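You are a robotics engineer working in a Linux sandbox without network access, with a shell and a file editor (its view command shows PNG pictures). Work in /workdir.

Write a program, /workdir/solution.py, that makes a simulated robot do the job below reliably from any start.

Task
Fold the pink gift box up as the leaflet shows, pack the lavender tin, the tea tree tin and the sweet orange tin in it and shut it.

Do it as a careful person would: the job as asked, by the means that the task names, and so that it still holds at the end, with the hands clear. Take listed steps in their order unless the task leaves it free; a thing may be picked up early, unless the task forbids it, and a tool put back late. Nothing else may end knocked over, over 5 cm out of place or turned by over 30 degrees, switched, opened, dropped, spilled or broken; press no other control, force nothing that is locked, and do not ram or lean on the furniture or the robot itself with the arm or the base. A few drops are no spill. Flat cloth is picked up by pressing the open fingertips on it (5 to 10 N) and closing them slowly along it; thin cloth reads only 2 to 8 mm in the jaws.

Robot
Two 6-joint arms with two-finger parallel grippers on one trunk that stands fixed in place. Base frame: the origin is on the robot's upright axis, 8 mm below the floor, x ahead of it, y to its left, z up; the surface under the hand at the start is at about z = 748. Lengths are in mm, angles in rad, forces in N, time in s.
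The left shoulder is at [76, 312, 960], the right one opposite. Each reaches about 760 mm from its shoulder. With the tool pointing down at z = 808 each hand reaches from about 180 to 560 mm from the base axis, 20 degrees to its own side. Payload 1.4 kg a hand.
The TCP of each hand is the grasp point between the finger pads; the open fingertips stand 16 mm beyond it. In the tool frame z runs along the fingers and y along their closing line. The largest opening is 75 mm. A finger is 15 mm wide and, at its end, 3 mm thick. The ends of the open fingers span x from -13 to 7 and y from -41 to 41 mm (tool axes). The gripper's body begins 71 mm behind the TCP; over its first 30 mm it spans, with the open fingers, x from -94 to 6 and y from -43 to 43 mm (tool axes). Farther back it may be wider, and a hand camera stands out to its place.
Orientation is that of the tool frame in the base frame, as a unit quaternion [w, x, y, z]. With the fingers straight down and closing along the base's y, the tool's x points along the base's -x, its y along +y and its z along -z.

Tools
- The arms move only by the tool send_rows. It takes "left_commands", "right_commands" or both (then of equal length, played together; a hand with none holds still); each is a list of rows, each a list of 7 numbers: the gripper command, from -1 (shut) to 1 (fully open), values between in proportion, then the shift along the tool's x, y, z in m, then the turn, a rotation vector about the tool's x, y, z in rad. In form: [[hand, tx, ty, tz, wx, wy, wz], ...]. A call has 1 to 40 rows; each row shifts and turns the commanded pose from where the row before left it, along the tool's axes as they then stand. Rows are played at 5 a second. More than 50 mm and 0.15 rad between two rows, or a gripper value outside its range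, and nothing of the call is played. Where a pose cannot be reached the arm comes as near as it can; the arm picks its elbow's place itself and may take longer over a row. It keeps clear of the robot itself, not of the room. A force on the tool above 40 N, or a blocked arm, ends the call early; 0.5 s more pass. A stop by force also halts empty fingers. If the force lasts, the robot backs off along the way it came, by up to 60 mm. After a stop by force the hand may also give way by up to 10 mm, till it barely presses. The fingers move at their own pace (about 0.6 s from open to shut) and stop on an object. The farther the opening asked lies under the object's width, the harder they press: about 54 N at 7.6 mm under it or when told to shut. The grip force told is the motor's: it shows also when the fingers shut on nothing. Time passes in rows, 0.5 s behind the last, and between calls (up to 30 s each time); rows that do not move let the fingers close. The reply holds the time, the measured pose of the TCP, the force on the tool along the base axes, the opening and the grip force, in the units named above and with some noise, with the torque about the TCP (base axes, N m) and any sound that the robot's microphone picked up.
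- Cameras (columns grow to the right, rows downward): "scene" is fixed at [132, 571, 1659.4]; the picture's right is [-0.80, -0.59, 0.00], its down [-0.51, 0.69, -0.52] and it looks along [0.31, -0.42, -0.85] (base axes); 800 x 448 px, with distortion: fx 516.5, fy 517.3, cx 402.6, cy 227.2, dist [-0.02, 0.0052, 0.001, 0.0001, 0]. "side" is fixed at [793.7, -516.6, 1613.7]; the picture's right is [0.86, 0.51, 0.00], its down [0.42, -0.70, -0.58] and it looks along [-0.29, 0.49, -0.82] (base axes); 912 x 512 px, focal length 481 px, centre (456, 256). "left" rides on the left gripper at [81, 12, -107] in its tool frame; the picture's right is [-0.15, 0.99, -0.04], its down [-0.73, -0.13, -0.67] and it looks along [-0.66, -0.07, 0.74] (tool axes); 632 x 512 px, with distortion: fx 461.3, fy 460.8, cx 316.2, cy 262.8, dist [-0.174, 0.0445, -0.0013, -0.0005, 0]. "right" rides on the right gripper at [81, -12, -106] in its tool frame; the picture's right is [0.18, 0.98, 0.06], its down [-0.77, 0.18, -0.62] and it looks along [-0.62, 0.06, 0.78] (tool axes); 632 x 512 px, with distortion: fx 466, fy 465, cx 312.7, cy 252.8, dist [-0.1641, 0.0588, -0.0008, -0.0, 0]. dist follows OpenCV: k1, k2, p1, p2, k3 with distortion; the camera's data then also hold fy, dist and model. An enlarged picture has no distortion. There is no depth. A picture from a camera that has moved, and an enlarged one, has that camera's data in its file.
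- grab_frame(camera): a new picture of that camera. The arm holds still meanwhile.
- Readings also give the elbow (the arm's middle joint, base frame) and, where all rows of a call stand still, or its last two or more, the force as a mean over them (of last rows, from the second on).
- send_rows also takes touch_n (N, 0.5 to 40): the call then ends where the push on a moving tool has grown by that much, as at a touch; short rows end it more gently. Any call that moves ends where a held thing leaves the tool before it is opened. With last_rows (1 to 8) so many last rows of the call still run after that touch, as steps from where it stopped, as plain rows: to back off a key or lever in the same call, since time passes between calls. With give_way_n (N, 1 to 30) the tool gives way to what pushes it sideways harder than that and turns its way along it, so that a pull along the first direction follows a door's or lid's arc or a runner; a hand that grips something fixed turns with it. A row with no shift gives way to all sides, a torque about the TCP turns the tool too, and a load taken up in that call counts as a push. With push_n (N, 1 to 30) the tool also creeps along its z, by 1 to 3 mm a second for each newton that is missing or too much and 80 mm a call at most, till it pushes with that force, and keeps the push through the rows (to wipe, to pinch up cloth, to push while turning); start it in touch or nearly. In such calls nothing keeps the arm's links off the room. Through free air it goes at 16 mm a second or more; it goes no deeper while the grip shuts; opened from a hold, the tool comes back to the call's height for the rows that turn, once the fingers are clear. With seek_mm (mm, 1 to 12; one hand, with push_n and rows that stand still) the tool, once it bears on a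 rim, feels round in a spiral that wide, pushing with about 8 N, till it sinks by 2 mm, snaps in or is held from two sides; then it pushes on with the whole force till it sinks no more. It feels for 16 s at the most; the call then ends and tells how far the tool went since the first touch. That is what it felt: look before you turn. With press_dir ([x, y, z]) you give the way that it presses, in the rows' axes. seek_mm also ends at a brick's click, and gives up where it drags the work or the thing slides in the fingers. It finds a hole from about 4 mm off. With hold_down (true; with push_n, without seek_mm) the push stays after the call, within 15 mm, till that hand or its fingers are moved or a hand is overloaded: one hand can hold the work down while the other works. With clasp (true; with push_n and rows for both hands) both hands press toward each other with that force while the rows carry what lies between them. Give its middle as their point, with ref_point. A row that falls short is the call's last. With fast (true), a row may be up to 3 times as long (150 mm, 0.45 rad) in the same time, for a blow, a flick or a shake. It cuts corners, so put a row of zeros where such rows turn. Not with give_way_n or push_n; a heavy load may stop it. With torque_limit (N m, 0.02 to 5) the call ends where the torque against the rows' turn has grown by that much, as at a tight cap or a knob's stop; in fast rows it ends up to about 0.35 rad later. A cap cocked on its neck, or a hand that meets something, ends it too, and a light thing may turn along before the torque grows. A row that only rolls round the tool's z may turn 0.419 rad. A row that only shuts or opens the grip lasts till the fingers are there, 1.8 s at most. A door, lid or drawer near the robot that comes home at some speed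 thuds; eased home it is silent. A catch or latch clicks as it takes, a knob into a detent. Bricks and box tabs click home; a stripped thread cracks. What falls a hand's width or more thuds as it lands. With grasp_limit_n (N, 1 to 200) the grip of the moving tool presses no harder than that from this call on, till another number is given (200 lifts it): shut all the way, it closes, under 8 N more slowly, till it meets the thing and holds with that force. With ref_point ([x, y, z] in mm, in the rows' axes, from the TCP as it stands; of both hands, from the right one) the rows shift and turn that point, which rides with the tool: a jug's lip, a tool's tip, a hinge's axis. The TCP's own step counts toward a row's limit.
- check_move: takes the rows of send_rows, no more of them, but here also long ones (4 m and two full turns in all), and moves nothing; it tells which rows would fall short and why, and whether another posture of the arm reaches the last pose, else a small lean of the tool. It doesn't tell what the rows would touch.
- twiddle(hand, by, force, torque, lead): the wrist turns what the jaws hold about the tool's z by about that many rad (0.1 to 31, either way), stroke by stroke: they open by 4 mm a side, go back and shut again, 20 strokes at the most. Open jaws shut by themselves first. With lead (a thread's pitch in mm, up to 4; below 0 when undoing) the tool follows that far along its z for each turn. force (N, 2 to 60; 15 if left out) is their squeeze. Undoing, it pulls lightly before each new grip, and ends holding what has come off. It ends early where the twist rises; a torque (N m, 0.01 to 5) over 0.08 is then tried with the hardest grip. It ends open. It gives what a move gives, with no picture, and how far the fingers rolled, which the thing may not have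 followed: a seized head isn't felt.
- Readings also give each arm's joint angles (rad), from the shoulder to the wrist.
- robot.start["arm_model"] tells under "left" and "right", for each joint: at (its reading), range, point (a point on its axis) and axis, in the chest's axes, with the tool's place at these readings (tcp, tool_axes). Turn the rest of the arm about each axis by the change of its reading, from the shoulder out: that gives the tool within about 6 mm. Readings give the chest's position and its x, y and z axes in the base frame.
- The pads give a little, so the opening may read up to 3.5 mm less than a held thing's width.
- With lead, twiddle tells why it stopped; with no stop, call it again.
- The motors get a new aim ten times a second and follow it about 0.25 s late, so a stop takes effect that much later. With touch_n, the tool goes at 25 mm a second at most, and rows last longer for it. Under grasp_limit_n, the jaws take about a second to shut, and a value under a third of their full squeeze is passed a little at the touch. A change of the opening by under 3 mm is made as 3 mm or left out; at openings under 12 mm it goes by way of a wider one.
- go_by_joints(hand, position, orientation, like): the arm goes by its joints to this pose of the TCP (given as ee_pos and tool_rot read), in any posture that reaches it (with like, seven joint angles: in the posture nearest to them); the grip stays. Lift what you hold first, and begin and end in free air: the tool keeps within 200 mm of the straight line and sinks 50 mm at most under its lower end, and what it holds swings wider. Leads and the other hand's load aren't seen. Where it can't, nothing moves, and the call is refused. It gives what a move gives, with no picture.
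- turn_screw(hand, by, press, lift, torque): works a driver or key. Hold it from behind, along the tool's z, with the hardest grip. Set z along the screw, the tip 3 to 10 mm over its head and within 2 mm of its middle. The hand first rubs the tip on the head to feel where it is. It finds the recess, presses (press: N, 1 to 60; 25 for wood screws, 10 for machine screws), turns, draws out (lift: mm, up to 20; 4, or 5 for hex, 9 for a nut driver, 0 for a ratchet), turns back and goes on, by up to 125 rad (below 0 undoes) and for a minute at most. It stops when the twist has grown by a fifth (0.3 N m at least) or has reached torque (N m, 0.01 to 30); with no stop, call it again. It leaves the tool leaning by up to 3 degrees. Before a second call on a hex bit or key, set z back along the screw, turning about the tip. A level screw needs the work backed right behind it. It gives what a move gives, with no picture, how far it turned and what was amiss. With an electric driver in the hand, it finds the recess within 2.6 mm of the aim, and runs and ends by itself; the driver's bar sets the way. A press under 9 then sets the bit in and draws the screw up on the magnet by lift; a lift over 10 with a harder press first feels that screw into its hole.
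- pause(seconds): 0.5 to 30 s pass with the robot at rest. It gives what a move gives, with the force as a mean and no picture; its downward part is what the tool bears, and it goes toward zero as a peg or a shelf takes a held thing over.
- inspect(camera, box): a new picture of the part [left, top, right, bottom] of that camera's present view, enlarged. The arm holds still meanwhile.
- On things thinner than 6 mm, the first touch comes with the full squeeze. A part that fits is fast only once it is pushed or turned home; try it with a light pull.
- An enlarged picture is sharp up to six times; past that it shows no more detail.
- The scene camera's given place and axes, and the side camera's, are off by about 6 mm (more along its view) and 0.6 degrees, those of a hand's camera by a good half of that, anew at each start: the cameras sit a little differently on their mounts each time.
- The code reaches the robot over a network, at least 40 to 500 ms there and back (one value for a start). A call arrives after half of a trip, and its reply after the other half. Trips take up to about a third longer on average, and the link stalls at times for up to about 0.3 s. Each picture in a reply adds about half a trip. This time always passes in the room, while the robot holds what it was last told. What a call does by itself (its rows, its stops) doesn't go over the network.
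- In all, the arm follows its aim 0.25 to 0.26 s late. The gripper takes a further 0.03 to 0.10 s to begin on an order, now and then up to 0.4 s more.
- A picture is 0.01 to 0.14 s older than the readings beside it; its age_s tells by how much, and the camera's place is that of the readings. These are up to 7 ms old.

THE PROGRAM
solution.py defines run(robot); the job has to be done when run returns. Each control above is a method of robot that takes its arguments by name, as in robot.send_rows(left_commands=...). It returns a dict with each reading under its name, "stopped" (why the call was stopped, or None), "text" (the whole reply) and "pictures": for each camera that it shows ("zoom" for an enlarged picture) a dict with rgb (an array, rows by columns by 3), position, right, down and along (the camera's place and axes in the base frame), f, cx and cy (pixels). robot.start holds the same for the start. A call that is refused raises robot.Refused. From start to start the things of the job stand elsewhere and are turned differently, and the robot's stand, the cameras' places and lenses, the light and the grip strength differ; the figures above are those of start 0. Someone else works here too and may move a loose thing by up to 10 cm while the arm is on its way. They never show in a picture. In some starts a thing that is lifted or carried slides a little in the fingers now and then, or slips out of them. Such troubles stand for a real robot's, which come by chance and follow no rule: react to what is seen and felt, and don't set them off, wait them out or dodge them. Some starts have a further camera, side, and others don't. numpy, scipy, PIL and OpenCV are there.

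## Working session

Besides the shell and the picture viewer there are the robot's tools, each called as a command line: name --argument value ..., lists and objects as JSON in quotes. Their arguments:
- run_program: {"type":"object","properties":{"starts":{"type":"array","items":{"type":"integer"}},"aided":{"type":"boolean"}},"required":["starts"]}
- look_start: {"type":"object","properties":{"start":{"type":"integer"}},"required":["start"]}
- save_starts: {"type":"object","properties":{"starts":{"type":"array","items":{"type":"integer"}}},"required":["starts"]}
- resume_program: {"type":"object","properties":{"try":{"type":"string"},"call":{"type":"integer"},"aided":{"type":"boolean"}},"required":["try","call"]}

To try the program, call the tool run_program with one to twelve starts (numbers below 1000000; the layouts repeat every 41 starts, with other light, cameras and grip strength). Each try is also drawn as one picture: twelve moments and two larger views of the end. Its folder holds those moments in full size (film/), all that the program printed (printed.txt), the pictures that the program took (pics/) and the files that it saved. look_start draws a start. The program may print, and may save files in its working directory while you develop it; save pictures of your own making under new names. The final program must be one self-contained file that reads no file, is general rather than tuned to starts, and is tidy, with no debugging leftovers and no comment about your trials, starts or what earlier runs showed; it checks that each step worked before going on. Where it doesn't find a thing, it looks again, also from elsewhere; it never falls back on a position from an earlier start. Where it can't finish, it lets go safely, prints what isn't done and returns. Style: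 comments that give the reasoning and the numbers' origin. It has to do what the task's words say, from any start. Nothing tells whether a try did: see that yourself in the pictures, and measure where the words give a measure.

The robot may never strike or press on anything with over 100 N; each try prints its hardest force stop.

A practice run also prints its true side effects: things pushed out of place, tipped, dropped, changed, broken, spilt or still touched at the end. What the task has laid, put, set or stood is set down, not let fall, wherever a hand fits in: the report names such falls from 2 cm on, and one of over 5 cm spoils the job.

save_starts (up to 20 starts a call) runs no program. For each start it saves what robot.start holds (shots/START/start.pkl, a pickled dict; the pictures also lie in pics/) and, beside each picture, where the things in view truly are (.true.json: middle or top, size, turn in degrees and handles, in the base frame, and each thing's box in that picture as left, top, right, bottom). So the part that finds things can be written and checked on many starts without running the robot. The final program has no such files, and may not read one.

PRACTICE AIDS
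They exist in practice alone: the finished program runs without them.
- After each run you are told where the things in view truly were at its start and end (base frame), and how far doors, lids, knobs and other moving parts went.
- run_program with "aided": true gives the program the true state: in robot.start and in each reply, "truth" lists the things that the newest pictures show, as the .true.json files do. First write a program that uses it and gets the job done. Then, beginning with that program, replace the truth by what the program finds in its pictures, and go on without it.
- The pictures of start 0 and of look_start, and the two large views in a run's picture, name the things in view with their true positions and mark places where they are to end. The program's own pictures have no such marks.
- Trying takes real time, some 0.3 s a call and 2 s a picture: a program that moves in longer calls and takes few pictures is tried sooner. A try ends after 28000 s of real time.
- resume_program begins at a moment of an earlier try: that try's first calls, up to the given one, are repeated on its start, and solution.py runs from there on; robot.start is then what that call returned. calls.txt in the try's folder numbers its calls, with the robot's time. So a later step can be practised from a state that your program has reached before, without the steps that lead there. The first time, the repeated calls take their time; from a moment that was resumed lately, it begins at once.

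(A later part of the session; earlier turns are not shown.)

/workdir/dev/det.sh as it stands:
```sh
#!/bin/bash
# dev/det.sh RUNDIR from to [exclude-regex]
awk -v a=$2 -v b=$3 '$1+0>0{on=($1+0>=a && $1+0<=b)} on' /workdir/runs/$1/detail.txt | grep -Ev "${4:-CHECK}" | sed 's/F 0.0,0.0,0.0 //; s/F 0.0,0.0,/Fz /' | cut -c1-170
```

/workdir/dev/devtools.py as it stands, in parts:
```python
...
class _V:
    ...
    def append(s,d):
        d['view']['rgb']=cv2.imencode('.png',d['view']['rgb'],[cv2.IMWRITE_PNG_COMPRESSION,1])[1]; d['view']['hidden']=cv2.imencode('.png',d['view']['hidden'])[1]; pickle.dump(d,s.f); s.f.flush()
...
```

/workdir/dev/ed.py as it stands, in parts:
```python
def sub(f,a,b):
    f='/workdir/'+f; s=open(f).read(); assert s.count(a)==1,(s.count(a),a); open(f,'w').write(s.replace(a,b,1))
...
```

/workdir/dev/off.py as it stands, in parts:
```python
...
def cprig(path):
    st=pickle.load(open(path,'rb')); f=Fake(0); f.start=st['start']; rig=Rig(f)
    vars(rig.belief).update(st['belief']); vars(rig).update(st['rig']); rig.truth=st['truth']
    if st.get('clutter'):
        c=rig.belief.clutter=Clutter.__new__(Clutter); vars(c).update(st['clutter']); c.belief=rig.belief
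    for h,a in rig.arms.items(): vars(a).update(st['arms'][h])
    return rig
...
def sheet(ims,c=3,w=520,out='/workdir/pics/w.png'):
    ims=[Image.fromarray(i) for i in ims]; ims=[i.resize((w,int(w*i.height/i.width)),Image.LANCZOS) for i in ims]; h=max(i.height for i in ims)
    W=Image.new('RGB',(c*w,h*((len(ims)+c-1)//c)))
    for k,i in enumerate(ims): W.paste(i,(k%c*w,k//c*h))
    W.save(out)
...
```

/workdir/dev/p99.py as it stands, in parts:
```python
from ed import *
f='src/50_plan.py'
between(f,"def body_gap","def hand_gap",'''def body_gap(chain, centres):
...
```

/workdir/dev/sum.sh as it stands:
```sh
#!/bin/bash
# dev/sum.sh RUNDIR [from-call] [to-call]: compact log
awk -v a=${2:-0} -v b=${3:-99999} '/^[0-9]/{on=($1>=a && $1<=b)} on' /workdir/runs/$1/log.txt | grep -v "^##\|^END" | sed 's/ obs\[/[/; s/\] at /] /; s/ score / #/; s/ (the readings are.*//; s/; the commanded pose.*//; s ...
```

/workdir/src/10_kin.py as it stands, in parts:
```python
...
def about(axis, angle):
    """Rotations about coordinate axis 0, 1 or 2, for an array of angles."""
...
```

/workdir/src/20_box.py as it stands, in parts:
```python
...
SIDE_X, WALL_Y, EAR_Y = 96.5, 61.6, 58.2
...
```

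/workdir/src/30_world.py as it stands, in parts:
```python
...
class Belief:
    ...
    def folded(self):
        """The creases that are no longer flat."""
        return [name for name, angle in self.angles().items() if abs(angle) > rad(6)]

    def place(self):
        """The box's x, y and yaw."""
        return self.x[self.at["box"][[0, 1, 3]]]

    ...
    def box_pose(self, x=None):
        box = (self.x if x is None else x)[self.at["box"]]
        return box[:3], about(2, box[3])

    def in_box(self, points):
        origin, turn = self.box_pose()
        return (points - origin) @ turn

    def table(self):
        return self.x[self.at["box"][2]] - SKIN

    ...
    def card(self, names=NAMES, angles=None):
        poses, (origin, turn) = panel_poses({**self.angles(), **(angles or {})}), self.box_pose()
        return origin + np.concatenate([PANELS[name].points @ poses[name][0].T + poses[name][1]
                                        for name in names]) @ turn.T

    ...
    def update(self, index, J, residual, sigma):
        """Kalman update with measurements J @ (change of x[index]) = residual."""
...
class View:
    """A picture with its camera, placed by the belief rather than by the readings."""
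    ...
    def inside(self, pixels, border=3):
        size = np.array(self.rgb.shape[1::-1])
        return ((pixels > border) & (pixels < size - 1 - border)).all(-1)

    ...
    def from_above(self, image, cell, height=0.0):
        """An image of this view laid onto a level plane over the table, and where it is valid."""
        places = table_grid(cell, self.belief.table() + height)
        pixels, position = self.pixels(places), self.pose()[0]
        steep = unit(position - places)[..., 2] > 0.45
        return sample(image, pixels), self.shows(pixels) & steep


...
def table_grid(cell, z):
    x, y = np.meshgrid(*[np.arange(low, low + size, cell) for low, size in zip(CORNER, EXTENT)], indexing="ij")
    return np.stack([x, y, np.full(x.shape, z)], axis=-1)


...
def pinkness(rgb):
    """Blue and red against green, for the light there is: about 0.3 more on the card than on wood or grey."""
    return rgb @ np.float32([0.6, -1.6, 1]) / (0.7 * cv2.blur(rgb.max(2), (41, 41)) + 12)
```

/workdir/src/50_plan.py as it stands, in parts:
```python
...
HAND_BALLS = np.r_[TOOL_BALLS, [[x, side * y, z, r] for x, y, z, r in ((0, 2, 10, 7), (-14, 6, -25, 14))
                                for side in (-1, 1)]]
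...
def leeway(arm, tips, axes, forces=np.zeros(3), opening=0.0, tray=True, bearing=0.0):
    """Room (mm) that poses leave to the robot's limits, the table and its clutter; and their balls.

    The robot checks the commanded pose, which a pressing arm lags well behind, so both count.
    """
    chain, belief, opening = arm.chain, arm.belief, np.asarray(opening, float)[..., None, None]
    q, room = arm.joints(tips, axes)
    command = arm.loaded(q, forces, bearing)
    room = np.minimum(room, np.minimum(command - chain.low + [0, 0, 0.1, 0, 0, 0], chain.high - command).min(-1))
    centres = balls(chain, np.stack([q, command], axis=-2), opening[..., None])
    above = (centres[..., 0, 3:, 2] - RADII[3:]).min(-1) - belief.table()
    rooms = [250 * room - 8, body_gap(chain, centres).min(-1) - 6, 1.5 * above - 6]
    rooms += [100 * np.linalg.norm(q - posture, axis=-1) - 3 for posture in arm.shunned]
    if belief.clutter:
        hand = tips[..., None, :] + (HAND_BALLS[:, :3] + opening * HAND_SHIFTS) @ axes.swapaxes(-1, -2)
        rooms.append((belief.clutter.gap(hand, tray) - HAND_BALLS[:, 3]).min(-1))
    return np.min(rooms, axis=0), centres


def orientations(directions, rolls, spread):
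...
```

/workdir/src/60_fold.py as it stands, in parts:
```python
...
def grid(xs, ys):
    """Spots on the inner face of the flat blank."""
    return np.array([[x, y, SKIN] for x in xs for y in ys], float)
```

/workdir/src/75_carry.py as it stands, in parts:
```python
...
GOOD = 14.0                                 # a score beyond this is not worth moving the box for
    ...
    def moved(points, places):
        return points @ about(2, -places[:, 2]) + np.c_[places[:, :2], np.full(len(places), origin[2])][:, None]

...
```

run_program --starts '[864,865,867,870,875,878,879,882,894,899]' --aided true

```text
start 864: the simulator could not run this start; take another

start 865: the program ran to its end; ended at 1483 s after 960 calls; force stops 0; side effects: gift box on the floor; picture: runs/112_start865/film.png
truly, at the start (base frame, mm): pink gift box middle [441.0, 113.0, 742.0], turned -155.0 degrees; lavender tin middle [506.0, 437.0, 754.0], turned -20.0 degrees; pink gift box inside top [442.0, 112.0, 743.0], turned -155.0 degrees; tea tree tin middle [351.0, 356.0, 754.0], turned -77.0 degrees; sweet orange tin middle [410.0, 424.0, 754.0], turned -13.0 degrees; pink gift box right side middle [332.0, 61.0, 742.0], turned to 0.0 degrees (shut 90.0, open 0.0); pink gift box right front ear middle [295.0, 140.0, 742.0], turned to -0.0 degrees (shut 90.0, open 0.0); pink gift box right back ear middle [369.0, -15.0, 742.0], turned to 0.0 degrees (shut 90.0, open 0.0); pink gift box front wall middle [404.0, 191.0, 742.0], turned to -0.0 degrees (shut 90.0, open 0.0); pink gift box right lid wing middle [415.0, -86.0, 742.0], turned to 0.0 degrees (shut 90.0, open 0.0); pink gift box wall top middle [392.0, 215.0, 742.0], turned to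 -0.0 degrees (shut 90.0, open 0.0); pink gift box back wall middle [478.0, 36.0, 742.0], turned to -0.0 degrees (shut 90.0, open 0.0); pink gift box inner wall middle [381.0, 240.0, 742.0], turned to -0.0 degrees (shut 90.0, open 0.0); pink gift box lid middle [513.0, -37.0, 742.0], turned to -0.0 degrees (shut 90.0, open 0.0); pink gift box left side middle [550.0, 165.0, 742.0], turned to 0.0 degrees (shut 90.0, open 0.0); pink gift box left front ear middle [512.0, 244.0, 742.0], turned to -0.0 degrees (shut 90.0, open 0.0)
truly, at the end (base frame, mm): pink gift box middle [-292.0, -617.0, 2.0], turned -121.0 degrees; lavender tin middle [506.0, 437.0, 754.0], turned -20.0 degrees; tea tree tin middle [351.0, 356.0, 754.0], turned -77.0 degrees; sweet orange tin middle [410.0, 424.0, 754.0], turned -13.0 degrees; tin tray middle [417.0, 399.0, 746.0], turned -63.0 degrees
truly, parts that move: pink gift box right side turns from 90 (shut) to 0 (open) degrees: 0 at the start, 0 to 153.6 on the way, 90.1 at the end; pink gift box right front ear turns from 90 (shut) to 0 (open) degrees: -0 at the start, -47.1 to 137.4 on the way, 89.6 at the end; pink gift box right back ear turns from 90 (shut) to 0 (open) degrees: 0 at the start, -47.5 to 137.5 on the way, 86.6 at the end; pink gift box front wall turns from 90 (shut) to 0 (open) degrees: -0 at the start, -3.6 to 90.6 on the way, 89.4 at the end; pink gift box right lid wing turns from 90 (shut) to 0 (open) degrees: 0 at the start, 0 to 0 on the way, 0 at the end; pink gift box wall top turns from 90 (shut) to 0 (open) degrees: -0 at the start, -0 to 98 on the way, 88.6 at the end; pink gift box back wall turns from 90 (shut) to 0 (open) degrees: -0 at the start, -0.3 to 0.9 on the way, -0.2 at the end; pink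 gift box inner wall turns from 90 (shut) to 0 (open) degrees: -0 at the start, -0 to 110.5 on the way, 90.5 at the end
Backing off: the right hand did not come down on the card
Backing off: left hand would fall short: row 33 (row 33: the arm would meet the robot's body; short by 12.0 mm and 0.122 rad; no clear posture reaches the last pose from here; it does with the tool turned by [-0.122, 0.227, -0.017] rad about the base axes)
Backing off: left hand would fall short: row 23, 24, 25, 26, 27, 28, 29, 30, 31, 32, 33 (row 23: the arm would meet the robot's body; short by 5.0 mm and 0.087 rad; another posture of the arm reaches the last pose)
Backing off: left hand would fall short: row 23, 24, 25, 26, 27, 28, 29, 30, 31, 32, 33 (row 23: the arm would meet the robot's body; short by 5.0 mm and 0.087 rad; another posture of the arm reaches the last pose)

start 867: the simulator could not run this start; take another

start 870: the simulator could not run this start; take another

start 875: the simulator could not run this start; take another

start 878: the simulator could not run this start; take another

start 879: the program ran to its end; ended at 2018 s after 1369 calls; force stops 0; side effects: none; picture: runs/112_start879/film.png
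truly, at the start (base frame, mm): pink gift box middle [495.0, -85.0, 735.0], turned -155.0 degrees; lavender tin middle [440.0, 213.0, 747.0], turned -11.0 degrees; pink gift box inside top [496.0, -87.0, 737.0], turned -155.0 degrees; tea tree tin middle [414.0, 400.0, 747.0], turned -140.0 degrees; sweet orange tin middle [423.0, 280.0, 747.0], turned -51.0 degrees; pink gift box right front ear middle [349.0, -56.0, 735.0], turned to -0.0 degrees (shut 90.0, open 0.0); pink gift box right side middle [385.0, -136.0, 735.0], turned to 0.0 degrees (shut 90.0, open 0.0); pink gift box right back ear middle [421.0, -213.0, 735.0], turned to 0.0 degrees (shut 90.0, open 0.0); pink gift box front wall middle [459.0, -7.0, 735.0], turned to -0.0 degrees (shut 90.0, open 0.0); pink gift box wall top middle [448.0, 18.0, 735.0], turned to -0.0 degrees (shut 90.0, open 0.0); pink gift box inner wall middle [436.0, 42.0, 735.0], turned to -0.0 degrees (shut 90.0, open 0.0); pink gift box back wall middle [531.0, -163.0, 735.0], turned to -0.0 degrees (shut 90.0, open 0.0); pink gift box right lid wing middle [466.0, -284.0, 735.0], turned to 0.0 degrees (shut 90.0, open 0.0); tin tray middle [436.0, 301.0, 739.0], turned -164.0 degrees; pink gift box left front ear middle [568.0, 45.0, 735.0], turned to -0.0 degrees (shut 90.0, open 0.0); pink gift box lid middle [565.0, -236.0, 735.0], turned to -0.0 degrees (shut 90.0, open 0.0)
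truly, at the end (base frame, mm): pink gift box middle [389.0, -59.0, 735.0], turned 177.0 degrees; lavender tin middle [444.0, -66.0, 745.0], turned 93.0 degrees; pink gift box inside top [389.0, -60.0, 737.0], turned 177.0 degrees; tea tree tin middle [334.0, -61.0, 745.0], turned -136.0 degrees; sweet orange tin middle [388.0, -62.0, 745.0], turned -51.0 degrees; tin tray middle [436.0, 301.0, 739.0], turned -164.0 degrees; pink gift box right back ear middle [317.0, -113.0, 759.0], turned to 89.5 degrees (shut 90.0, open 0.0); pink gift box back wall middle [386.0, -121.0, 760.0], turned to 87.3 degrees (shut 90.0, open 0.0); pink gift box left back ear middle [455.0, -121.0, 759.0], turned to 89.4 degrees (shut 90.0, open 0.0); pink gift box lid middle [389.0, -66.0, 784.0], turned to 91.6 degrees (shut 90.0, open 0.0); pink gift box right lid wing middle [297.0, -58.0, 767.0], turned to 90.0 degrees (shut 90.0, open 0.0); pink gift box right side middle [293.0, -53.0, 760.0], turned to 90.8 degrees (shut 90.0, open 0.0); box leaflet middle [684.0, 363.0, 867.0], turned -94.0 degrees; pink gift box left lid wing middle [480.0, -68.0, 767.0], turned to 92.6 degrees (shut 90.0, open 0.0); pink gift box left side middle [486.0, -64.0, 760.0], turned to 90.1 degrees (shut 90.0, open 0.0); pink gift box wall top middle [393.0, 0.0, 783.0], turned to 91.7 degrees (shut 90.0, open 0.0)
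truly, parts that move: pink gift box right front ear turns from 90 (shut) to 0 (open) degrees: -0 at the start, -41.6 to 147.7 on the way, 89.6 at the end; pink gift box right side turns from 90 (shut) to 0 (open) degrees: 0 at the start, 0 to 152.3 on the way, 90.8 at the end; pink gift box right back ear turns from 90 (shut) to 0 (open) degrees: 0 at the start, -42 to 147.3 on the way, 89.5 at the end; pink gift box front wall turns from 90 (shut) to 0 (open) degrees: -0 at the start, -2.8 to 91.1 on the way, 89.4 at the end; pink gift box wall top turns from 90 (shut) to 0 (open) degrees: -0 at the start, -0.1 to 98.2 on the way, 91.7 at the end; pink gift box inner wall turns from 90 (shut) to 0 (open) degrees: -0 at the start, -0 to 109.9 on the way, 87.4 at the end; pink gift box back wall turns from 90 (shut) to 0 (open) degrees: -0 at the start, -4.9 to 90.6 on the way, 87.3 at the end; pink gift box right lid wing turns from 90 (shut) to 0 (open) degrees: 0 at the start, 0 to 154.8 on the way, 90 at the end

start 882: the simulator could not run this start; take another

start 894: the simulator could not run this start; take another

start 899: the simulator could not run this start; take another
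```

```bash
cd /workdir; df -h /workdir /tmp | tail -2; du -sh runs; free -g | head -2; ls -d runs/112*; ls runs/112_start864 | head; dev/sum.sh 112_start865 | cut -c1-330; dev/sum.sh 112_start879 500 1150| cut -c1-200
```

```text
/dev/vda        252G   28G   54G  34% /
/dev/vda        252G   28G   54G  34% /
26G	runs
               total        used        free      shared  buff/cache   available
Mem:               3           0           3           0           0           3
runs/112_start864
runs/112_start865
runs/112_start867
runs/112_start870
runs/112_start875
runs/112_start878
runs/112_start879
runs/112_start882
runs/112_start894
runs/112_start899
cp_1028.pkl
cp_104.pkl
cp_1073.pkl
cp_1148.pkl
cp_1198.pkl
cp_1251.pkl
cp_1310.pkl
cp_134.pkl
cp_1346.pkl
cp_1390.pkl

69 RAISE_PANEL s+ 163 0 #17 [9] 453,114,205 s+=28/25^55 fe+=-4/0
101 RAISE_PANEL s+ 163 0 #16 [9] 452,114,205 s+=81^134 fe+=0
133 RAISE_PANEL s+ 173 0 #14 [9] 452,114,205 s+=90^146 fe+=-18 be+=-19
165 CARRY 415,-90,186 () #24 [6] 419,-88,186
190 RAISE_PANEL s- 163 0 #19 [9] 413,-90,186 s-=16
220 RAISE_PANEL s- 163 0 #20 [9] 390,-95,186 s-=31^59
252 RAISE_PANEL s- 163 0 #18 [9] 382,-97,186 s-=81^139
282 RAISE_PANEL s- 173 0 #18 [9] 375,-97,186 s-=88^144 fe-=-11 be-=-12
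314 FOLD_EAR fe+ #17 [11] 376,-96,186 fe+=87
362 FOLD_EAR fe- #13 [9] 376,-96,186 fe-=66
406 FOLD_EAR fe- #29 [11] 376,-96,186 fe-=87
456 FOLD_EAR be+ #26 [13] 374,-97,185 be+=88
510 FOLD_EAR be- #30 [11] 375,-98,185 be-=87
558 RAISE_PANEL inner 50 0 #16 [9] 376,-110,185 top=-1/13^37 inner=18/4^18 fe-=94/75 [9] 376,-111,185 fe-=75
597 FOLD_EAR fe- #23 [11] 376,-111,185 fe-=92
644 FORCED
645 FOLD_EAR fe- #22 [13] 376,-112,185
697 ROLL_FRONT #24  !! 757 row 4 (left hand): the held thing left the tool  !! 777 heard: click, click [9] 377,-112,185 front=89 top=77/80^98 inner=103/98^110 fe+=90
801 PRESS_FRONT #22 [11] 376,-112,185 top=90 inner=90
834 RAISE_PANEL w+ 159 0 #12 TROUBLE the right hand did not come down on the card [ 'raise_panel', 'pry', 'land'] [11] 365,-111,188
869 CARRY 395,-135,182 () #25 [8] 393,-135,182
896 RAISE_PANEL w+ 159 1 #11  !! 907 heard: thud [18] 172,151,165 s-=79/89 fe-=89 be-=73/86 w+=25/0 TROUBLE left hand would fall short: row 33 (row 33: the arm would meet the robot's body; short by 12.0 mm and 0.122 rad; no clear posture reaches the  [6] 172,151,165 TROUBLE left hand would fall short: row 23, 24, 25, 26, 27, 28,

539 RAISE_PANEL inner 50 0 #16 [18] 375,-99,186 top=0/6^19 inner=14/18^38 [11] 374,-98,186 top=3/6 inner=17
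590 FORCED
591 FOLD_EAR fe+ #28 [9] 374,-97,186 fe+=90
639 ROLL_FRONT #13  !! 699 row 4 (left hand): the held thing left the tool  !! 723 heard: click, click [9] 375,-100,186 front=89 top=77/80^98 inner=103/99^110 fe-=90
747 PRESS_FRONT #22 [13] 375,-101,186 top=90/95 inner=90/84
782 RAISE_PANEL w+ 159 0 #17 [18] 382,-96,190 w+=28^69
825 RAISE_PANEL w+ 159 0 #18 [9] 383,-95,190 w+=91^155
855 RAISE_PANEL w- 159 0 #22 [9] 367,-90,186 w-=26^51
887 RAISE_PANEL w- 159 0 #20 [9] 368,-89,185 w-=92^152
917 RAISE_PANEL flap 121 0 #20 [9] 367,-91,185 flap=42^76
947 RAISE_PANEL flap 121 0 #18 [9] 368,-92,185 flap=73^126 [11] 368,-91,185
989 FORCED
990 FOLD_EAR be+ #20 [11] 367,-90,185 be+=91
1040 LIFT_BACK #23 [13] 368,-91,185 back=15^24
1088 CARRY 385,-135,178 () #25 [6] 387,-135,178
1113 RAISE_BACK #9 [13] 386,-134,178 back=44
```

```bash
cd /workdir && dev/det.sh 112_start865 818 925; for s in 864 867 870 875 878 882 894 899; do echo $s $(ls runs/112_start$s | grep -v cp_ | tr '\n' ' ') $(stat -c %y runs/112_start$s/detail.txt | cut -c12-19); tail -n2 runs/112_start$s/log.txt | cut -c1-150; done; stat -c %y runs/112_start{865,879}/detail.txt
```

```text
818 press_front l -25,-56,51 err -0.4,-1.4,-0.2 Fz -24 |27| top=90 inner=89
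820 let_go l -25,-55,49 err -0.4,-0.9,-1.6 |4| front=89
evidence [131, -203]
  833 1273s obs[11] at 376,-112,185 e(3,-4,-4,0) top=90 inner=90
## 833 1273s fold_front done (523s real)
834 RAISE_PANEL w+ 159 0 score 12
841 glance r 0.7,0.1,0.0
843 sink r 101,190,11 err 1.7,-0.3,-0.7 |3| 
845 land r 102,190,-1.2 err 2.0,0.1,-1.3 Fz -2.5 |5| box=[373, -108, 745],185,t2
847 land r 102,190,-3.2 err 2.1,0.1,-3.3 Fz -5.0 |4| box=[371, -109, 760],185,t14
849 land r 103,191,-5.2 err 3.4,0.8,-5.3 Fz -7.5 |4| box=[365, -110, 773],184,t24
TROUBLE the right hand did not come down on the card ['attempt', 'perform', 'perform', 'spy', 'raise_panel', 'pry', 'land']
851 lift_off r 104,190,-7.6 err 0.9,-0.8,-2.4 |2| box=[358, -110, 781],184,t32
853 lift_off r 104,190,-7.6 err 0.9,-0.7,-2.4 |1| 
855 rise r 102,191,116 err -1.0,-0.3,2.0 |2| box=[361, -107, 742],188,t0
857 lift_off l 23,-504,240 err 0.0,0.0,0.0 |3| 
evidence [187]
  868 1317s obs[11] at 365,-111,188 e(4,-4,-3,0)
869 CARRY 395,-135,182 () score 25
876 glance l -0.7,0.3,0.0
878 sink l 19,-59,30 err -1.0,-0.3,-0.2 |4| open 30.1 0.1 
880 shut l 20,-60,27 err 0.3,-2.0,-3.2 |3| open 12.1 0.1 
882 shut l 21,-60,27 err 0.6,-1.7,-3.4 |3| open 9.0 31.8 box=[361, -106, 742],188,t0 front=90 inner=91
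884 carry l -9.2,-34,31 err 3.6,-1.7,-1.5 |6| open 9.0 31.6 box=[388, -131, 745],182,t0
886 carry l 24,-59,31 err 3.9,-0.8,-0.8 |2| open 30.1 0.0 box=[388, -131, 742],182,t0 front=89 top=89 inner=90
evidence [109]
  896 1360s obs[8] at 393,-135,182 e(5,-4,-4,0)
896 RAISE_PANEL w+ 159 1 score 11
899 glance r -0.1,-0.6,0.0
901 sink r 100,180,11 err 0.9,-0.0,-1.2 |2| 
903 land r 101,180,-1.3 err 1.5,0.1,-1.4 Fz -2.5 |5| box=[388, -131, 744],182,t2
905 land r 101,180,-1.6 err 1.5,-0.1,-1.7 Fz -5.0 |7| box=[388, -131, 748],182,t4
   !! 907 heard: thud
907 pry r 166,165,-24 err 65,-15,-23 Fz -24 |2| box=[-2, -374, 223],36,t138
909 pry r 120,161,-24 err 21,-19,-23 F -4.3,0.0,-24 |2| open 48.0 0.0 box=[-292, -617, 2],239,t0
911 pry r 86,160,-9.0 err 1.0,-20,-27 F -4.3,0.0,-22 |19| open 12.4 0.2 
912 1381s == dwell box=[-292, -617, 2],239,t0 front=89 top=89 inner=90 s+=90 s-=89 fe+=90 fe-=90 be+=87 be-=86
914 pry r 116,162,-6.7 err -2.3,1.5,1.1 |2| 
evidence [-2]
evidence [10]
evidence [45, 36]
864 cps.txt detail.txt log.txt pics printed.txt solution.py views.pkl 21:24:37
## 1389 2110s pack_tins done (226s real) at 385,-90,174 e(-5,3,-4,0) swe 383,-94,760 e(-6.9,3.1,2.9) tea 327,-89,760 e(-6.9,3.5,2.6) lav 438,-99,761 e
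1390 CLOSE_LID score 16
867 cps.txt detail.txt log.txt moves.pkl pics printed.txt solution.py start.pkl views.pkl 21:23:51
UNDONE []
END 1303 at 392,-93,177 e(4,-1,-3,0) front=89 top=90/88 inner=90 back=87 lid=91 flap=88 s+=90 s-=91 fe+=90 fe-=90 be+=90 be-=90 w+=90 w-=90
870 cps.txt detail.txt log.txt pics printed.txt solution.py views.pkl 21:24:36
## 1410 2090s fold_back done (409s real)
1420 PACK_TIN lavender tin True score 9
875 cps.txt detail.txt log.txt pics printed.txt solution.py views.pkl 21:24:25
1341 PACK_TIN lavender tin True score 13
  1370 2123s obs[4] at 405,-147,182 e(0,2,-4,0)
878 cps.txt detail.txt log.txt pics printed.txt solution.py views.pkl 21:24:41
  1380 2125s obs[4] at 346,-225,174 e(-6,-3,-3,0)
1380 RAISE_BACK score 6
882 cps.txt detail.txt log.txt pics printed.txt solution.py views.pkl 21:24:42
  1297 2117s obs[6] at 379,-109,174 e(-3,-2,-1,0)
1319 PACK_TIN sweet orange tin True score 13
894 cps.txt detail.txt log.txt pics printed.txt solution.py views.pkl 21:24:39
  1269 2084s obs[11] at 383,-92,173 e(5,0,-6,0)
1269 FOLD_EAR be- score 14
899 cps.txt detail.txt log.txt pics printed.txt solution.py views.pkl 21:24:38
  1100 2157s obs[9] at 391,-150,181 e(5,-4,-4,0) flap=28^64
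1101 RAISE_PANEL flap 121 0 score 19
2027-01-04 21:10:30.450969464 +0000
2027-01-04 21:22:42.681619696 +0000
```

```bash
cd /workdir; cat src/37_table.py; sed -n 1,110p src/75_carry.py; grep -n -A14 "def from_above" src/30_world.py; grep -n "^CORNER" src/*.py
```

```text
# ---------------------------------------------------------------------------
# What else is on the table
# ---------------------------------------------------------------------------

TIN_RADIUS, TIN_HEIGHT, TRAY_FLOOR = 25.0, 17.0, 5.0
# The ring on each label, by what it takes from the white's red, green and blue.
TIN_RINGS = {"lavender tin": (0.5, 0.85, 0.2), "tea tree tin": (0.7, 0.35, 0.6),
             "sweet orange tin": (0.1, 0.45, 0.9)}


def find_tins(view):
    """The tins that a picture shows, by name: the middle of each one's lid."""
    cell, height = 2, TRAY_FLOOR + TIN_HEIGHT
    pale = np.log(view.smooth.min(2) + 15) - 0.88 * np.log(view.smooth.max(2) + 15)      # alike in light and shade
    radius = cell * np.hypot(*np.mgrid[-15:16, -15:16])
    kernel = np.interp(radius, [15, 19, 22, 26, 29, 30], [0.6, -2, 2.4, -0.5, -0.5, 0])
    image, valid = view.from_above(pale, cell, height)
    rough = cv2.filter2D(image, -1, kernel - (radius < 30) * kernel.sum() / (radius < 30).sum()) * valid
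    peaks = np.argwhere((rough == cv2.dilate(rough, np.ones((15, 15)))) & (rough > 0))
    # A label is white at 14.3 and at 22.2 mm from its middle, and has its ring between.
    circles = np.multiply.outer([14.3, 17.8, 18.8, 19.8, 22.2], about(2, np.arange(24) * np.pi / 12) @ X)
    level = np.array(list(itertools.product(range(-5, 6), range(-5, 6), [0])))
    found = []
    for peak in peaks[np.argsort(-rough[tuple(peaks.T)])[:12]]:
        middle = np.r_[CORNER + cell * peak, view.belief.table() + height]
        ray = middle - view.pose()[0]
        deeper = np.outer(np.arange(-10, 11), ray / np.sum(ray ** 2) * 170)     # near by, its size tells
        for shifts in (level, deeper, 0.3 * level, 0.4 * deeper, 0.1 * level):
            pixels = view.pixels((middle + shifts)[:, None] + circles.reshape(-1, 3))
            inner, *ring, outer = np.split(sample(pale, pixels) * view.shows(pixels), len(circles), axis=1)
            ring = np.mean(ring, axis=0)
            best = (inner + outer - 2 * ring).sum(1).argmax()
            middle = middle + shifts[best]
        share = np.mean((inner - ring > 0.08)[best] & (outer - ring > 0.03)[best])
        white, colour, _ = np.median(sample(view.smooth, pixels[best].reshape(len(circles), -1, 2)), axis=1)[::2]
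        taken = 1 - colour / np.maximum(white, 1)
        if share > 0.7 and np.ptp(taken) > 0.06:
            name = max(TIN_RINGS, key=lambda name: np.corrcoef(taken, TIN_RINGS[name])[0, 1])
            found.append((share, name, middle))
    return {name: middle for _, name, middle in sorted(found, key=lambda entry: entry[0])}


def surface(rgb):
    """Red and blue against green, which shadows leave as they are, and roughness."""
    log = np.log(rgb + 12.0)
    grey = log.mean(2)
    return np.dstack([log[..., ::2] - log[..., 1:2],
                      cv2.blur(np.abs(grey - cv2.GaussianBlur(grey, (0, 0), 2.5)), (9, 9))])


class Clutter:
    """A map of all that does not look like the table around the flat blank, and the table's edge."""

    CELL = 5
    LOW, TALL = 26.0, 80.0      # the tins on their tray, and a basket

    def __init__(self, views, tins):
        self.belief = views[0].belief
        origin, places = self.belief.box_pose()[0], table_grid(self.CELL, self.belief.table())
        away = self.distances(panel_at(self.belief.in_box(places)) >= 0)
        seen, bare = np.zeros((2,) + away.shape)
        for camera in {view.camera for view in views}:
            maps = [view.from_above(surface(view.smooth), self.CELL) for view in views if view.camera == camera]
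            wood = np.median(np.concatenate([image[valid & (away > 8) & (away < 40)] for image, valid in maps]), 0)
            for image, valid in maps:
                seen += valid & (away > 12)
                bare += (valid & (away > 12) & (np.linalg.norm((image - wood)[..., :2], axis=2) < 0.09)
                         & (image[..., 2] < 0.008 + 1.5 * wood[2]))
        share = bare / np.maximum(seen, 1)
        near = (seen > 0) & (np.abs(places[..., 1] - origin[1]) < 450)
        self.inward, self.edge = self.near_edge(places[near], share[near], origin)
        taken = (share < 0.3) & (away > 12) & (places @ self.inward > self.edge + 40)
        taken = cv2.morphologyEx(taken.astype(np.uint8), cv2.MORPH_OPEN, np.ones((5, 5))) > 0
        tray = np.min([np.linalg.norm(places - tin, axis=2) for tin in tins], axis=0) < 115
        self.tray, self.tall = self.distances(taken & tray), self.distances(taken & ~tray)

    def distances(self, mask):
        outside, inside = (cv2.distanceTransform(m.astype(np.uint8), cv2.DIST_L2, 5) for m in (~mask, mask))
        return self.CELL * np.minimum(outside - inside, 200)

    def near_edge(self, places, share, origin):
        """The straight line, between robot and box, before which the table's look ends most sharply."""
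        lines = []
        for inward in about(2, rad(np.arange(-35, 36))) @ X:
            before = ((origin - places) @ inward / self.CELL).astype(int)
            count, total = (np.bincount(before[before >= 0], weights[before >= 0], 80)
                            for weights in (np.ones_like(share), share))
            profile = (total + 1) / (count + 3)
            lines += [(profile[i - 8:i].mean() - 1.5 * profile[i:i + 2].mean() - 0.5 * profile[i:i + 8].mean(),
                       inward, origin @ inward - self.CELL * i) for i in range(12, 70)]
        return max(lines, key=lambda line: line[0])[1:]

    def gap(self, points, tray=True):
        """Distance of points from the clutter. Tall things may be 15 mm wider at their top."""
        cells = np.clip(((points[..., :2] - CORNER) / self.CELL + 0.5).astype(int), 0, np.array(self.tall.shape) - 1)
        cells, height = (cells[..., 0], cells[..., 1]), points[..., 2] - self.belief.table()
        gap = np.maximum(self.tall[cells] - np.minimum(height / 4, 15), height - self.TALL)
        return np.minimum(gap, np.maximum(self.tray[cells], height - self.LOW)) if tray else gap


# ---------------------------------------------------------------------------
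# Sliding the box over the table, since the arms cannot do every fold at every place
# ---------------------------------------------------------------------------

def carry_way(hand, goal):
    """The way of a hand that holds a standing wall by its top and slides the box to (x, y, yaw)."""
    belief = hand.arm.belief
    angle, origin = belief.angles()[hand.name], belief.box_pose()[0]
    angle = np.pi / 2 if angle > rad(80) else angle         # the pads set it upright
    middle = (INNER_Y - TOP_Y) / 2 if hand.name == "front" else 0.0
    tip, axes = hand.pose(30 * np.exp(1j * angle) - middle, angle - np.pi / 2)
    shift, turn = np.r_[goal[:2] - origin[:2], 0], wrap(goal[2] - belief.x[belief.at["box"][3]])
    shares = np.linspace(0, 1, 5 + int((np.linalg.norm(shift) + 200 * abs(turn)) / 8))
    poses = [(origin + share * shift + about(2, share * turn) @ (tip - origin), about(2, share * turn) @ axes)
             for share in shares ** 2 * (3 - 2 * shares)]
    return Way(hand.arm, poses, np.zeros(3), 12 * (1 + axes[2, 2]), 30.0)


def handles(belief):
    """The walls that stand well enough to move the box by."""
    return (["front"] * int(front_stands(belief))
            + [name for name in ("side+", "side-") if belief.angles()[name] > rad(55)])


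def carry(rig, goal, walls=()):
    belief = rig.belief
    hands = [Straddle(*choice) for choice in itertools.product(
        rig.arms.values(), walls or handles(belief), (-20, 20), (1, -1), rad([-30, -15, 0, 15, 30]))]

    def score(hand):
        way, held = carry_way(hand, goal), carried("front") if hand.name == "front" else [hand.name]
        card = belief.card([name for name in NAMES if name not in held])
        return (worth(min(way.room()[0].min(), 2 * hand_gap(card, way.tips[0], way.axes[0], way.opening)))
                - way.price + 2 * len(held))

    scores = [score(hand) for hand in hands]
    yield max(scores)
    hand = hands[np.argmax(scores)]
    arm, way = hand.arm, carry_way(hand, goal)
    park(rig, rig.other(arm))
    come_over(rig, arm, way.tips[0], way.axes[0], way.opening)
    glance(rig, arm)
    way = carry_way(hand, goal)
    sink(rig, arm, way.tips[0], way.axes[0])
    shut(rig, arm, 18)
    belief.doubt([hand.name], 2)
    if hand.name == "front" and not rig.clicked:
        belief.outcomes = [{}, SPRUNG]
    rig.move(arm, arm.joints(way.tips + 2 * Z, way.axes)[0])
    belief.put(goal)
    belief.nudged(6.0)
    rig.move(arm, [arm.goal], None, way.opening)
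    rise(rig, arm)


def right_wall(rig, name):
    """Pinch a wall where it stands, which sets it upright."""
    return carry(rig, rig.belief.place(), [name])


def drag(rig, goal):
    """Slide the flat blank, without turning it, by a fingertip on its centre of mass."""
    belief = rig.belief
    shift = np.r_[(goal - belief.place())[:2], 0]
    spots = belief.on_panel("floor", [0, 45, SKIN]) + np.linspace(0, 1, 20)[:, None] * shift
    ways = [Way(arm, [(spot + standing(axes), axes) for spot in spots], 2 * unit(shift) - 6 * Z, 12 * (1 + axes[2, 2]))
            for arm in rig.arms.values() for axes in ORIENTATIONS[::5]]
    scores = [worth(way.room()[0].min()) - way.price for way in ways]
    yield max(scores)
    way = ways[np.argmax(scores)]
    park(rig, rig.other(way.arm))
    hold(rig, way.arm, [0, 45, SKIN], way.axes[0], 6)
    rig.move(way.arm, way.arm.joints(way.tips, way.axes)[0], way.forces)
    belief.put(goal)
    belief.nudged(20.0)
    let_go(rig, way.arm)


# ---------------------------------------------------------------------------
# Where to work on the box. Each step is a generator: it plans, yields a score for the room
# that its plan has, and acts only when it is run on.
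# ---------------------------------------------------------------------------

HOME = np.array([385, -135, rad(178)])      # here both arms reach most of the blank
GOOD = 14.0                                 # a score beyond this is not worth moving the box for


def apart(places, place):
    """A distance between places (x, y, yaw) of the box."""
    step = places - place
    return np.linalg.norm([step[..., 0], 0.5 * step[..., 1], 200 * wrap(step[..., 2])], axis=0)


def open_places(belief):
    """Places that the box can be slid to in a straight line, where it lies well on the table."""
    here, clutter, origin = belief.place(), belief.clutter, belief.box_pose()[0]
    yaws = here[2] + (wrap(HOME[2] + rad(np.arange(-56, 41, 4)) - here[2]) if handles(belief) else np.zeros(1))
    places = np.array(list(itertools.product(range(335, 490, 10), range(-345, 130, 15), yaws)))

    def moved(points, places):
        return points @ about(2, -places[:, 2]) + np.c_[places[:, :2], np.full(len(places), origin[2])][:, None]

    def support(places):
        feet = grid((-90, 90), (-WALL_Y, WALL_Y if "back" in belief.folded() else 170))
        return (moved(feet, places) @ clutter.inward).min(1) - clutter.edge

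    def gap(places):
        return clutter.gap(moved(belief.in_box(belief.card()[::3]), places)).min(1)
250:    def from_above(self, image, cell, height=0.0):
251-        """An image of this view laid onto a level plane over the table, and where it is valid."""
252-        places = table_grid(cell, self.belief.table() + height)
253-        pixels, position = self.pixels(places), self.pose()[0]
254-        steep = unit(position - places)[..., 2] > 0.45
255-        return sample(image, pixels), self.shows(pixels) & steep
256-
257-
258-CORNER, EXTENT = np.array([100, -800]), np.array([800, 1450])      # the part of the room in reach
259-
260-
261-def table_grid(cell, z):
262-    x, y = np.meshgrid(*[np.arange(low, low + size, cell) for low, size in zip(CORNER, EXTENT)], indexing="ij")
263-    return np.stack([x, y, np.full(x.shape, z)], axis=-1)
264-
src/30_world.py:258:CORNER, EXTENT = np.array([100, -800]), np.array([800, 1450])      # the part of the room in reach
```

```bash
cd /workdir && sed -n 110,170p src/75_carry.py; cat > dev/edgeset.py <<'E'
# collects the survey views' maps per run -> /tmp/edge/NAME.pkl
from off import *
import os
os.makedirs('/tmp/edge',exist_ok=True)
def survey_views(d):
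    cp=min(int(l.split()[0]) for l in open(d+'/cps.txt')); rig=cprig(f'{d}/cp_{cp}.pkl'); f=open(d+'/views.pkl','rb'); vs=[]
    while True:
        e=pickle.load(f)
        if e['n']>cp: break
        for k in('rgb','hidden'): e['view'][k]=cv2.imdecode(e['view'][k],-1)
        v=View.__new__(View); vars(v).update(e['view']); v.belief=rig.belief; v.smooth=cv2.GaussianBlur(v.rgb.astype(np.float32),(0,0),0.8); v.pink=pinkness(v.smooth); v.who=e['who']; vs.append(v)
    return rig,vs[1:]
def picture(rig,vs,lines):
    acc=0;n=0
    for v in vs:
        im,ok=v.from_above(v.smooth,2); acc=acc+im*ok[...,None]; n=n+ok
    I=np.uint8(acc/np.maximum(n,1)[...,None]); pl=table_grid(2,0)
    for (inw,edge),c in zip(lines,((255,0,0),(0,255,0))): I[np.abs(pl@inw-edge)<1.2]=c
    return I[:220,100:-75][::-1,::-1]
if __name__=='__main__':
    ims=[]
    for r in sys.argv[1:]:
        rig,vs=survey_views('/workdir/runs/'+r); c=rig.belief.clutter; ims.append(picture(rig,vs,[(c.inward,c.edge)]))
        if len(sys.argv)==2: ims+=[vs[0].rgb,vs[-2].rgb,vs[-1].rgb]
    sheet(ims,2 if len(sys.argv)==2 else 3,700 if len(sys.argv)==2 else 520)
E
python3 dev/edgeset.py 112_start865
```

```text
        return clutter.gap(moved(belief.in_box(belief.card()[::3]), places)).min(1)

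    places = places[support(places) > min(5, support(here[None])[0])]
    for share, least in ((1, 12), (0.7, 3), (0.4, 3)):
        places = places[gap(here + share * (places - here)) >= min(least, gap(here[None])[0] + 12 * share - 7)]
    return places


def best_place(rig, step, elsewhere):
    """Climb from the open place nearest home to one where the step has room; None: stay."""
    belief = rig.belief
    here, everywhere = belief.place(), open_places(belief)

    def merit(place):
        before = belief.snapshot()
        belief.put(place)
        score = next(step())
        belief.restore(before)
        return min(score, GOOD) - apart(place, HOME) / 20

    staying = merit(here) + (2.5 if handles(belief) else GOOD + apart(here, HOME) / 20)
    if elsewhere:
        staying, everywhere = staying - 15, everywhere[apart(everywhere, here) > 25]
    best, centre = -np.inf, HOME
    for count, spacing in ((25, 30), (120, 11)):        # finely only while no place will do
        places = everywhere
        for _ in range(count):
            places = places[GOOD - apart(places, HOME) / 20 > max(best, staying) + 0.5]
            if not len(places) or spacing < 30 and max(best, staying) > -20:
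                break
            place = places[np.argmin(apart(places, centre) + 0.2 * apart(places, HOME))]
            value = merit(place)
            if value > best:
                best, centre = value, place
            places = places[apart(places, place) > min(max(0.3 * (GOOD - value), 14), spacing)]
    return centre if best > staying else None


def perform(plan):
    if next(plan) < -60:
        raise Failed("the hands have no room for that")
    next(plan, None)


def make_room(rig, step, elsewhere):
    """Move the box to where the step goes best, in stages if no one hand reaches all the way.

    `elsewhere` asks for a new place, because the step has been tried in vain at this one.
    """
    belief = rig.belief
    goal = best_place(rig, step, elsewhere) if elsewhere or next(step()) < GOOD - 3 else None
    move = carry if handles(belief) else drag
    for _ in range(3):
        here = belief.place()
        if goal is None or apart(here, goal) < 12:
            return
        stages = [here + share * (goal - here) * [1, 1, move is carry] for share in (1, 0.7, 0.4)]
        perform(move(rig, max(stages, key=lambda stage: min(next(move(rig, stage)), 3))))
        observe(rig)
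```

View /workdir/pics/w.png

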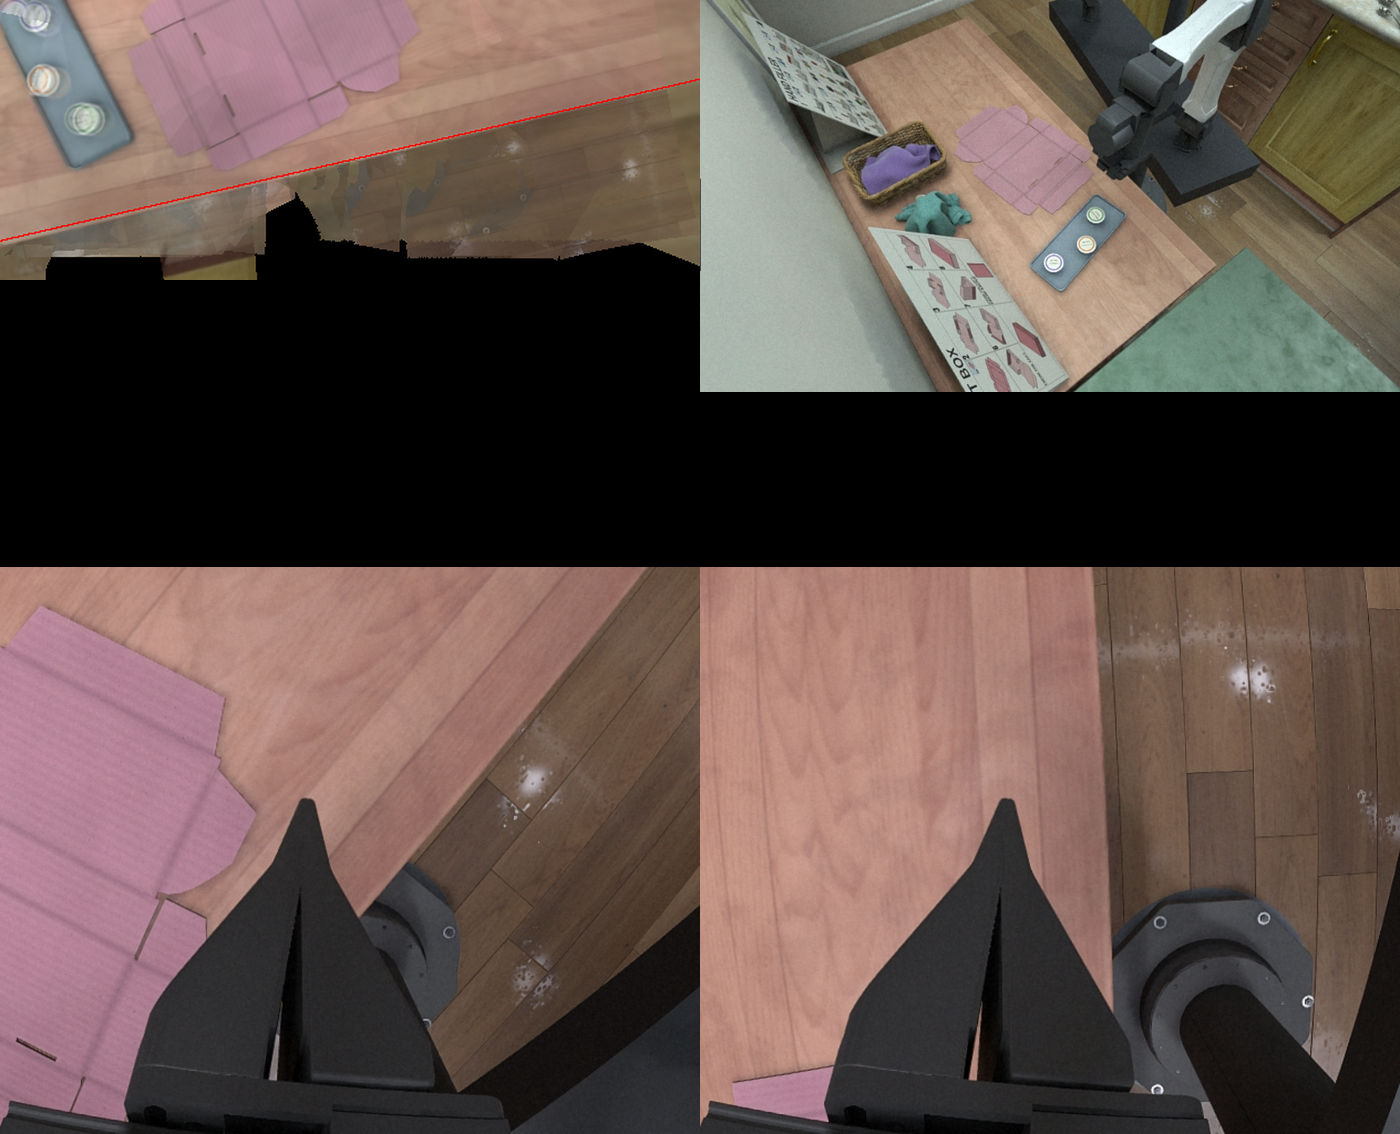

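```bash
cd /workdir/dev && python3 - <<'E'
from ed import *
sub('src/37_table.py','''    def gap(self, points, tray=True):''','''    def inside(self, points):
        """How far points lie within the table's edge."""
        return points @ self.inward - self.edge

    def gap(self, points, tray=True):''')
sub('src/37_table.py','(places @ self.inward > self.edge + 40)','(self.inside(places) > 40)')
sub('src/50_plan.py','''        rooms.append((belief.clutter.gap(hand, tray) - HAND_BALLS[:, 3]).min(-1))
''','''        rooms.append((belief.clutter.gap(hand, tray) - HAND_BALLS[:, 3]).min(-1))
        # A push on card that overhangs the table would flip the box off it.
        rooms.append(belief.clutter.inside(tips + bearing * axes[..., 1]) + np.where(forces[..., 2] < -4, -15, 500))
''')
sub('src/75_carry.py','''def open_places(belief):
    """Places that the box can be slid to in a straight line, where it lies well on the table."""
    here, clutter, origin = belief.place(), belief.clutter, belief.box_pose()[0]
''','''def moved(belief, points, places):
    """Where points of the box would be with the box at each of these places."""
    return points @ about(2, -places[:, 2]) + (places * [1, 1, 0] + belief.box_pose()[0] * Z)[:, None]


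def support(belief, places):
    """How far within the table's edge the panels lie that the box rests on."""
    feet = grid((-90, 90), (-WALL_Y, WALL_Y if "back" in belief.folded() else 170))
    return belief.clutter.inside(moved(belief, feet, places)).min(1)


def open_places(belief):
    """Places that the box can be slid to in a straight line, where it lies well on the table."""
    here = belief.place()
''')
sub('src/75_carry.py','''    def moved(points, places):
        return points @ about(2, -places[:, 2]) + np.c_[places[:, :2], np.full(len(places), origin[2])][:, None]

    def support(places):
        feet = grid((-90, 90), (-WALL_Y, WALL_Y if "back" in belief.folded() else 170))
        return (moved(feet, places) @ clutter.inward).min(1) - clutter.edge

    def gap(places):
        return clutter.gap(moved(belief.in_box(belief.card()[::3]), places)).min(1)

    places = places[support(places) > min(5, support(here[None])[0])]
''','''    def gap(places):
        return belief.clutter.gap(moved(belief, belief.in_box(belief.card()[::3]), places)).min(1)

    places = places[support(belief, places) > min(5, support(belief, here[None])[0])]
''')
sub('src/75_carry.py','''def best_place(rig, step, elsewhere):''','''def prospect(belief, step):
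    """The step's score, unless the box has crept so far over the table's edge that this matters more."""
    return min(next(step()), support(belief, belief.place()[None])[0] + 20)


def best_place(rig, step, elsewhere):''')
sub('src/75_carry.py','''        score = next(step())
''','''        score = prospect(belief, step)
''')
sub('src/75_carry.py','if elsewhere or next(step()) < GOOD - 3','if elsewhere or prospect(belief, step) < GOOD - 3')
E
cd ..; python3 dev/edgeset.py 112_start{864,867,870,875,878,879,882,894,899} 100_start{2,41,44,45,47,53,56,60,7} 099_start{10,49,5,52,54} 105_start836
```

```text
(no output)
```

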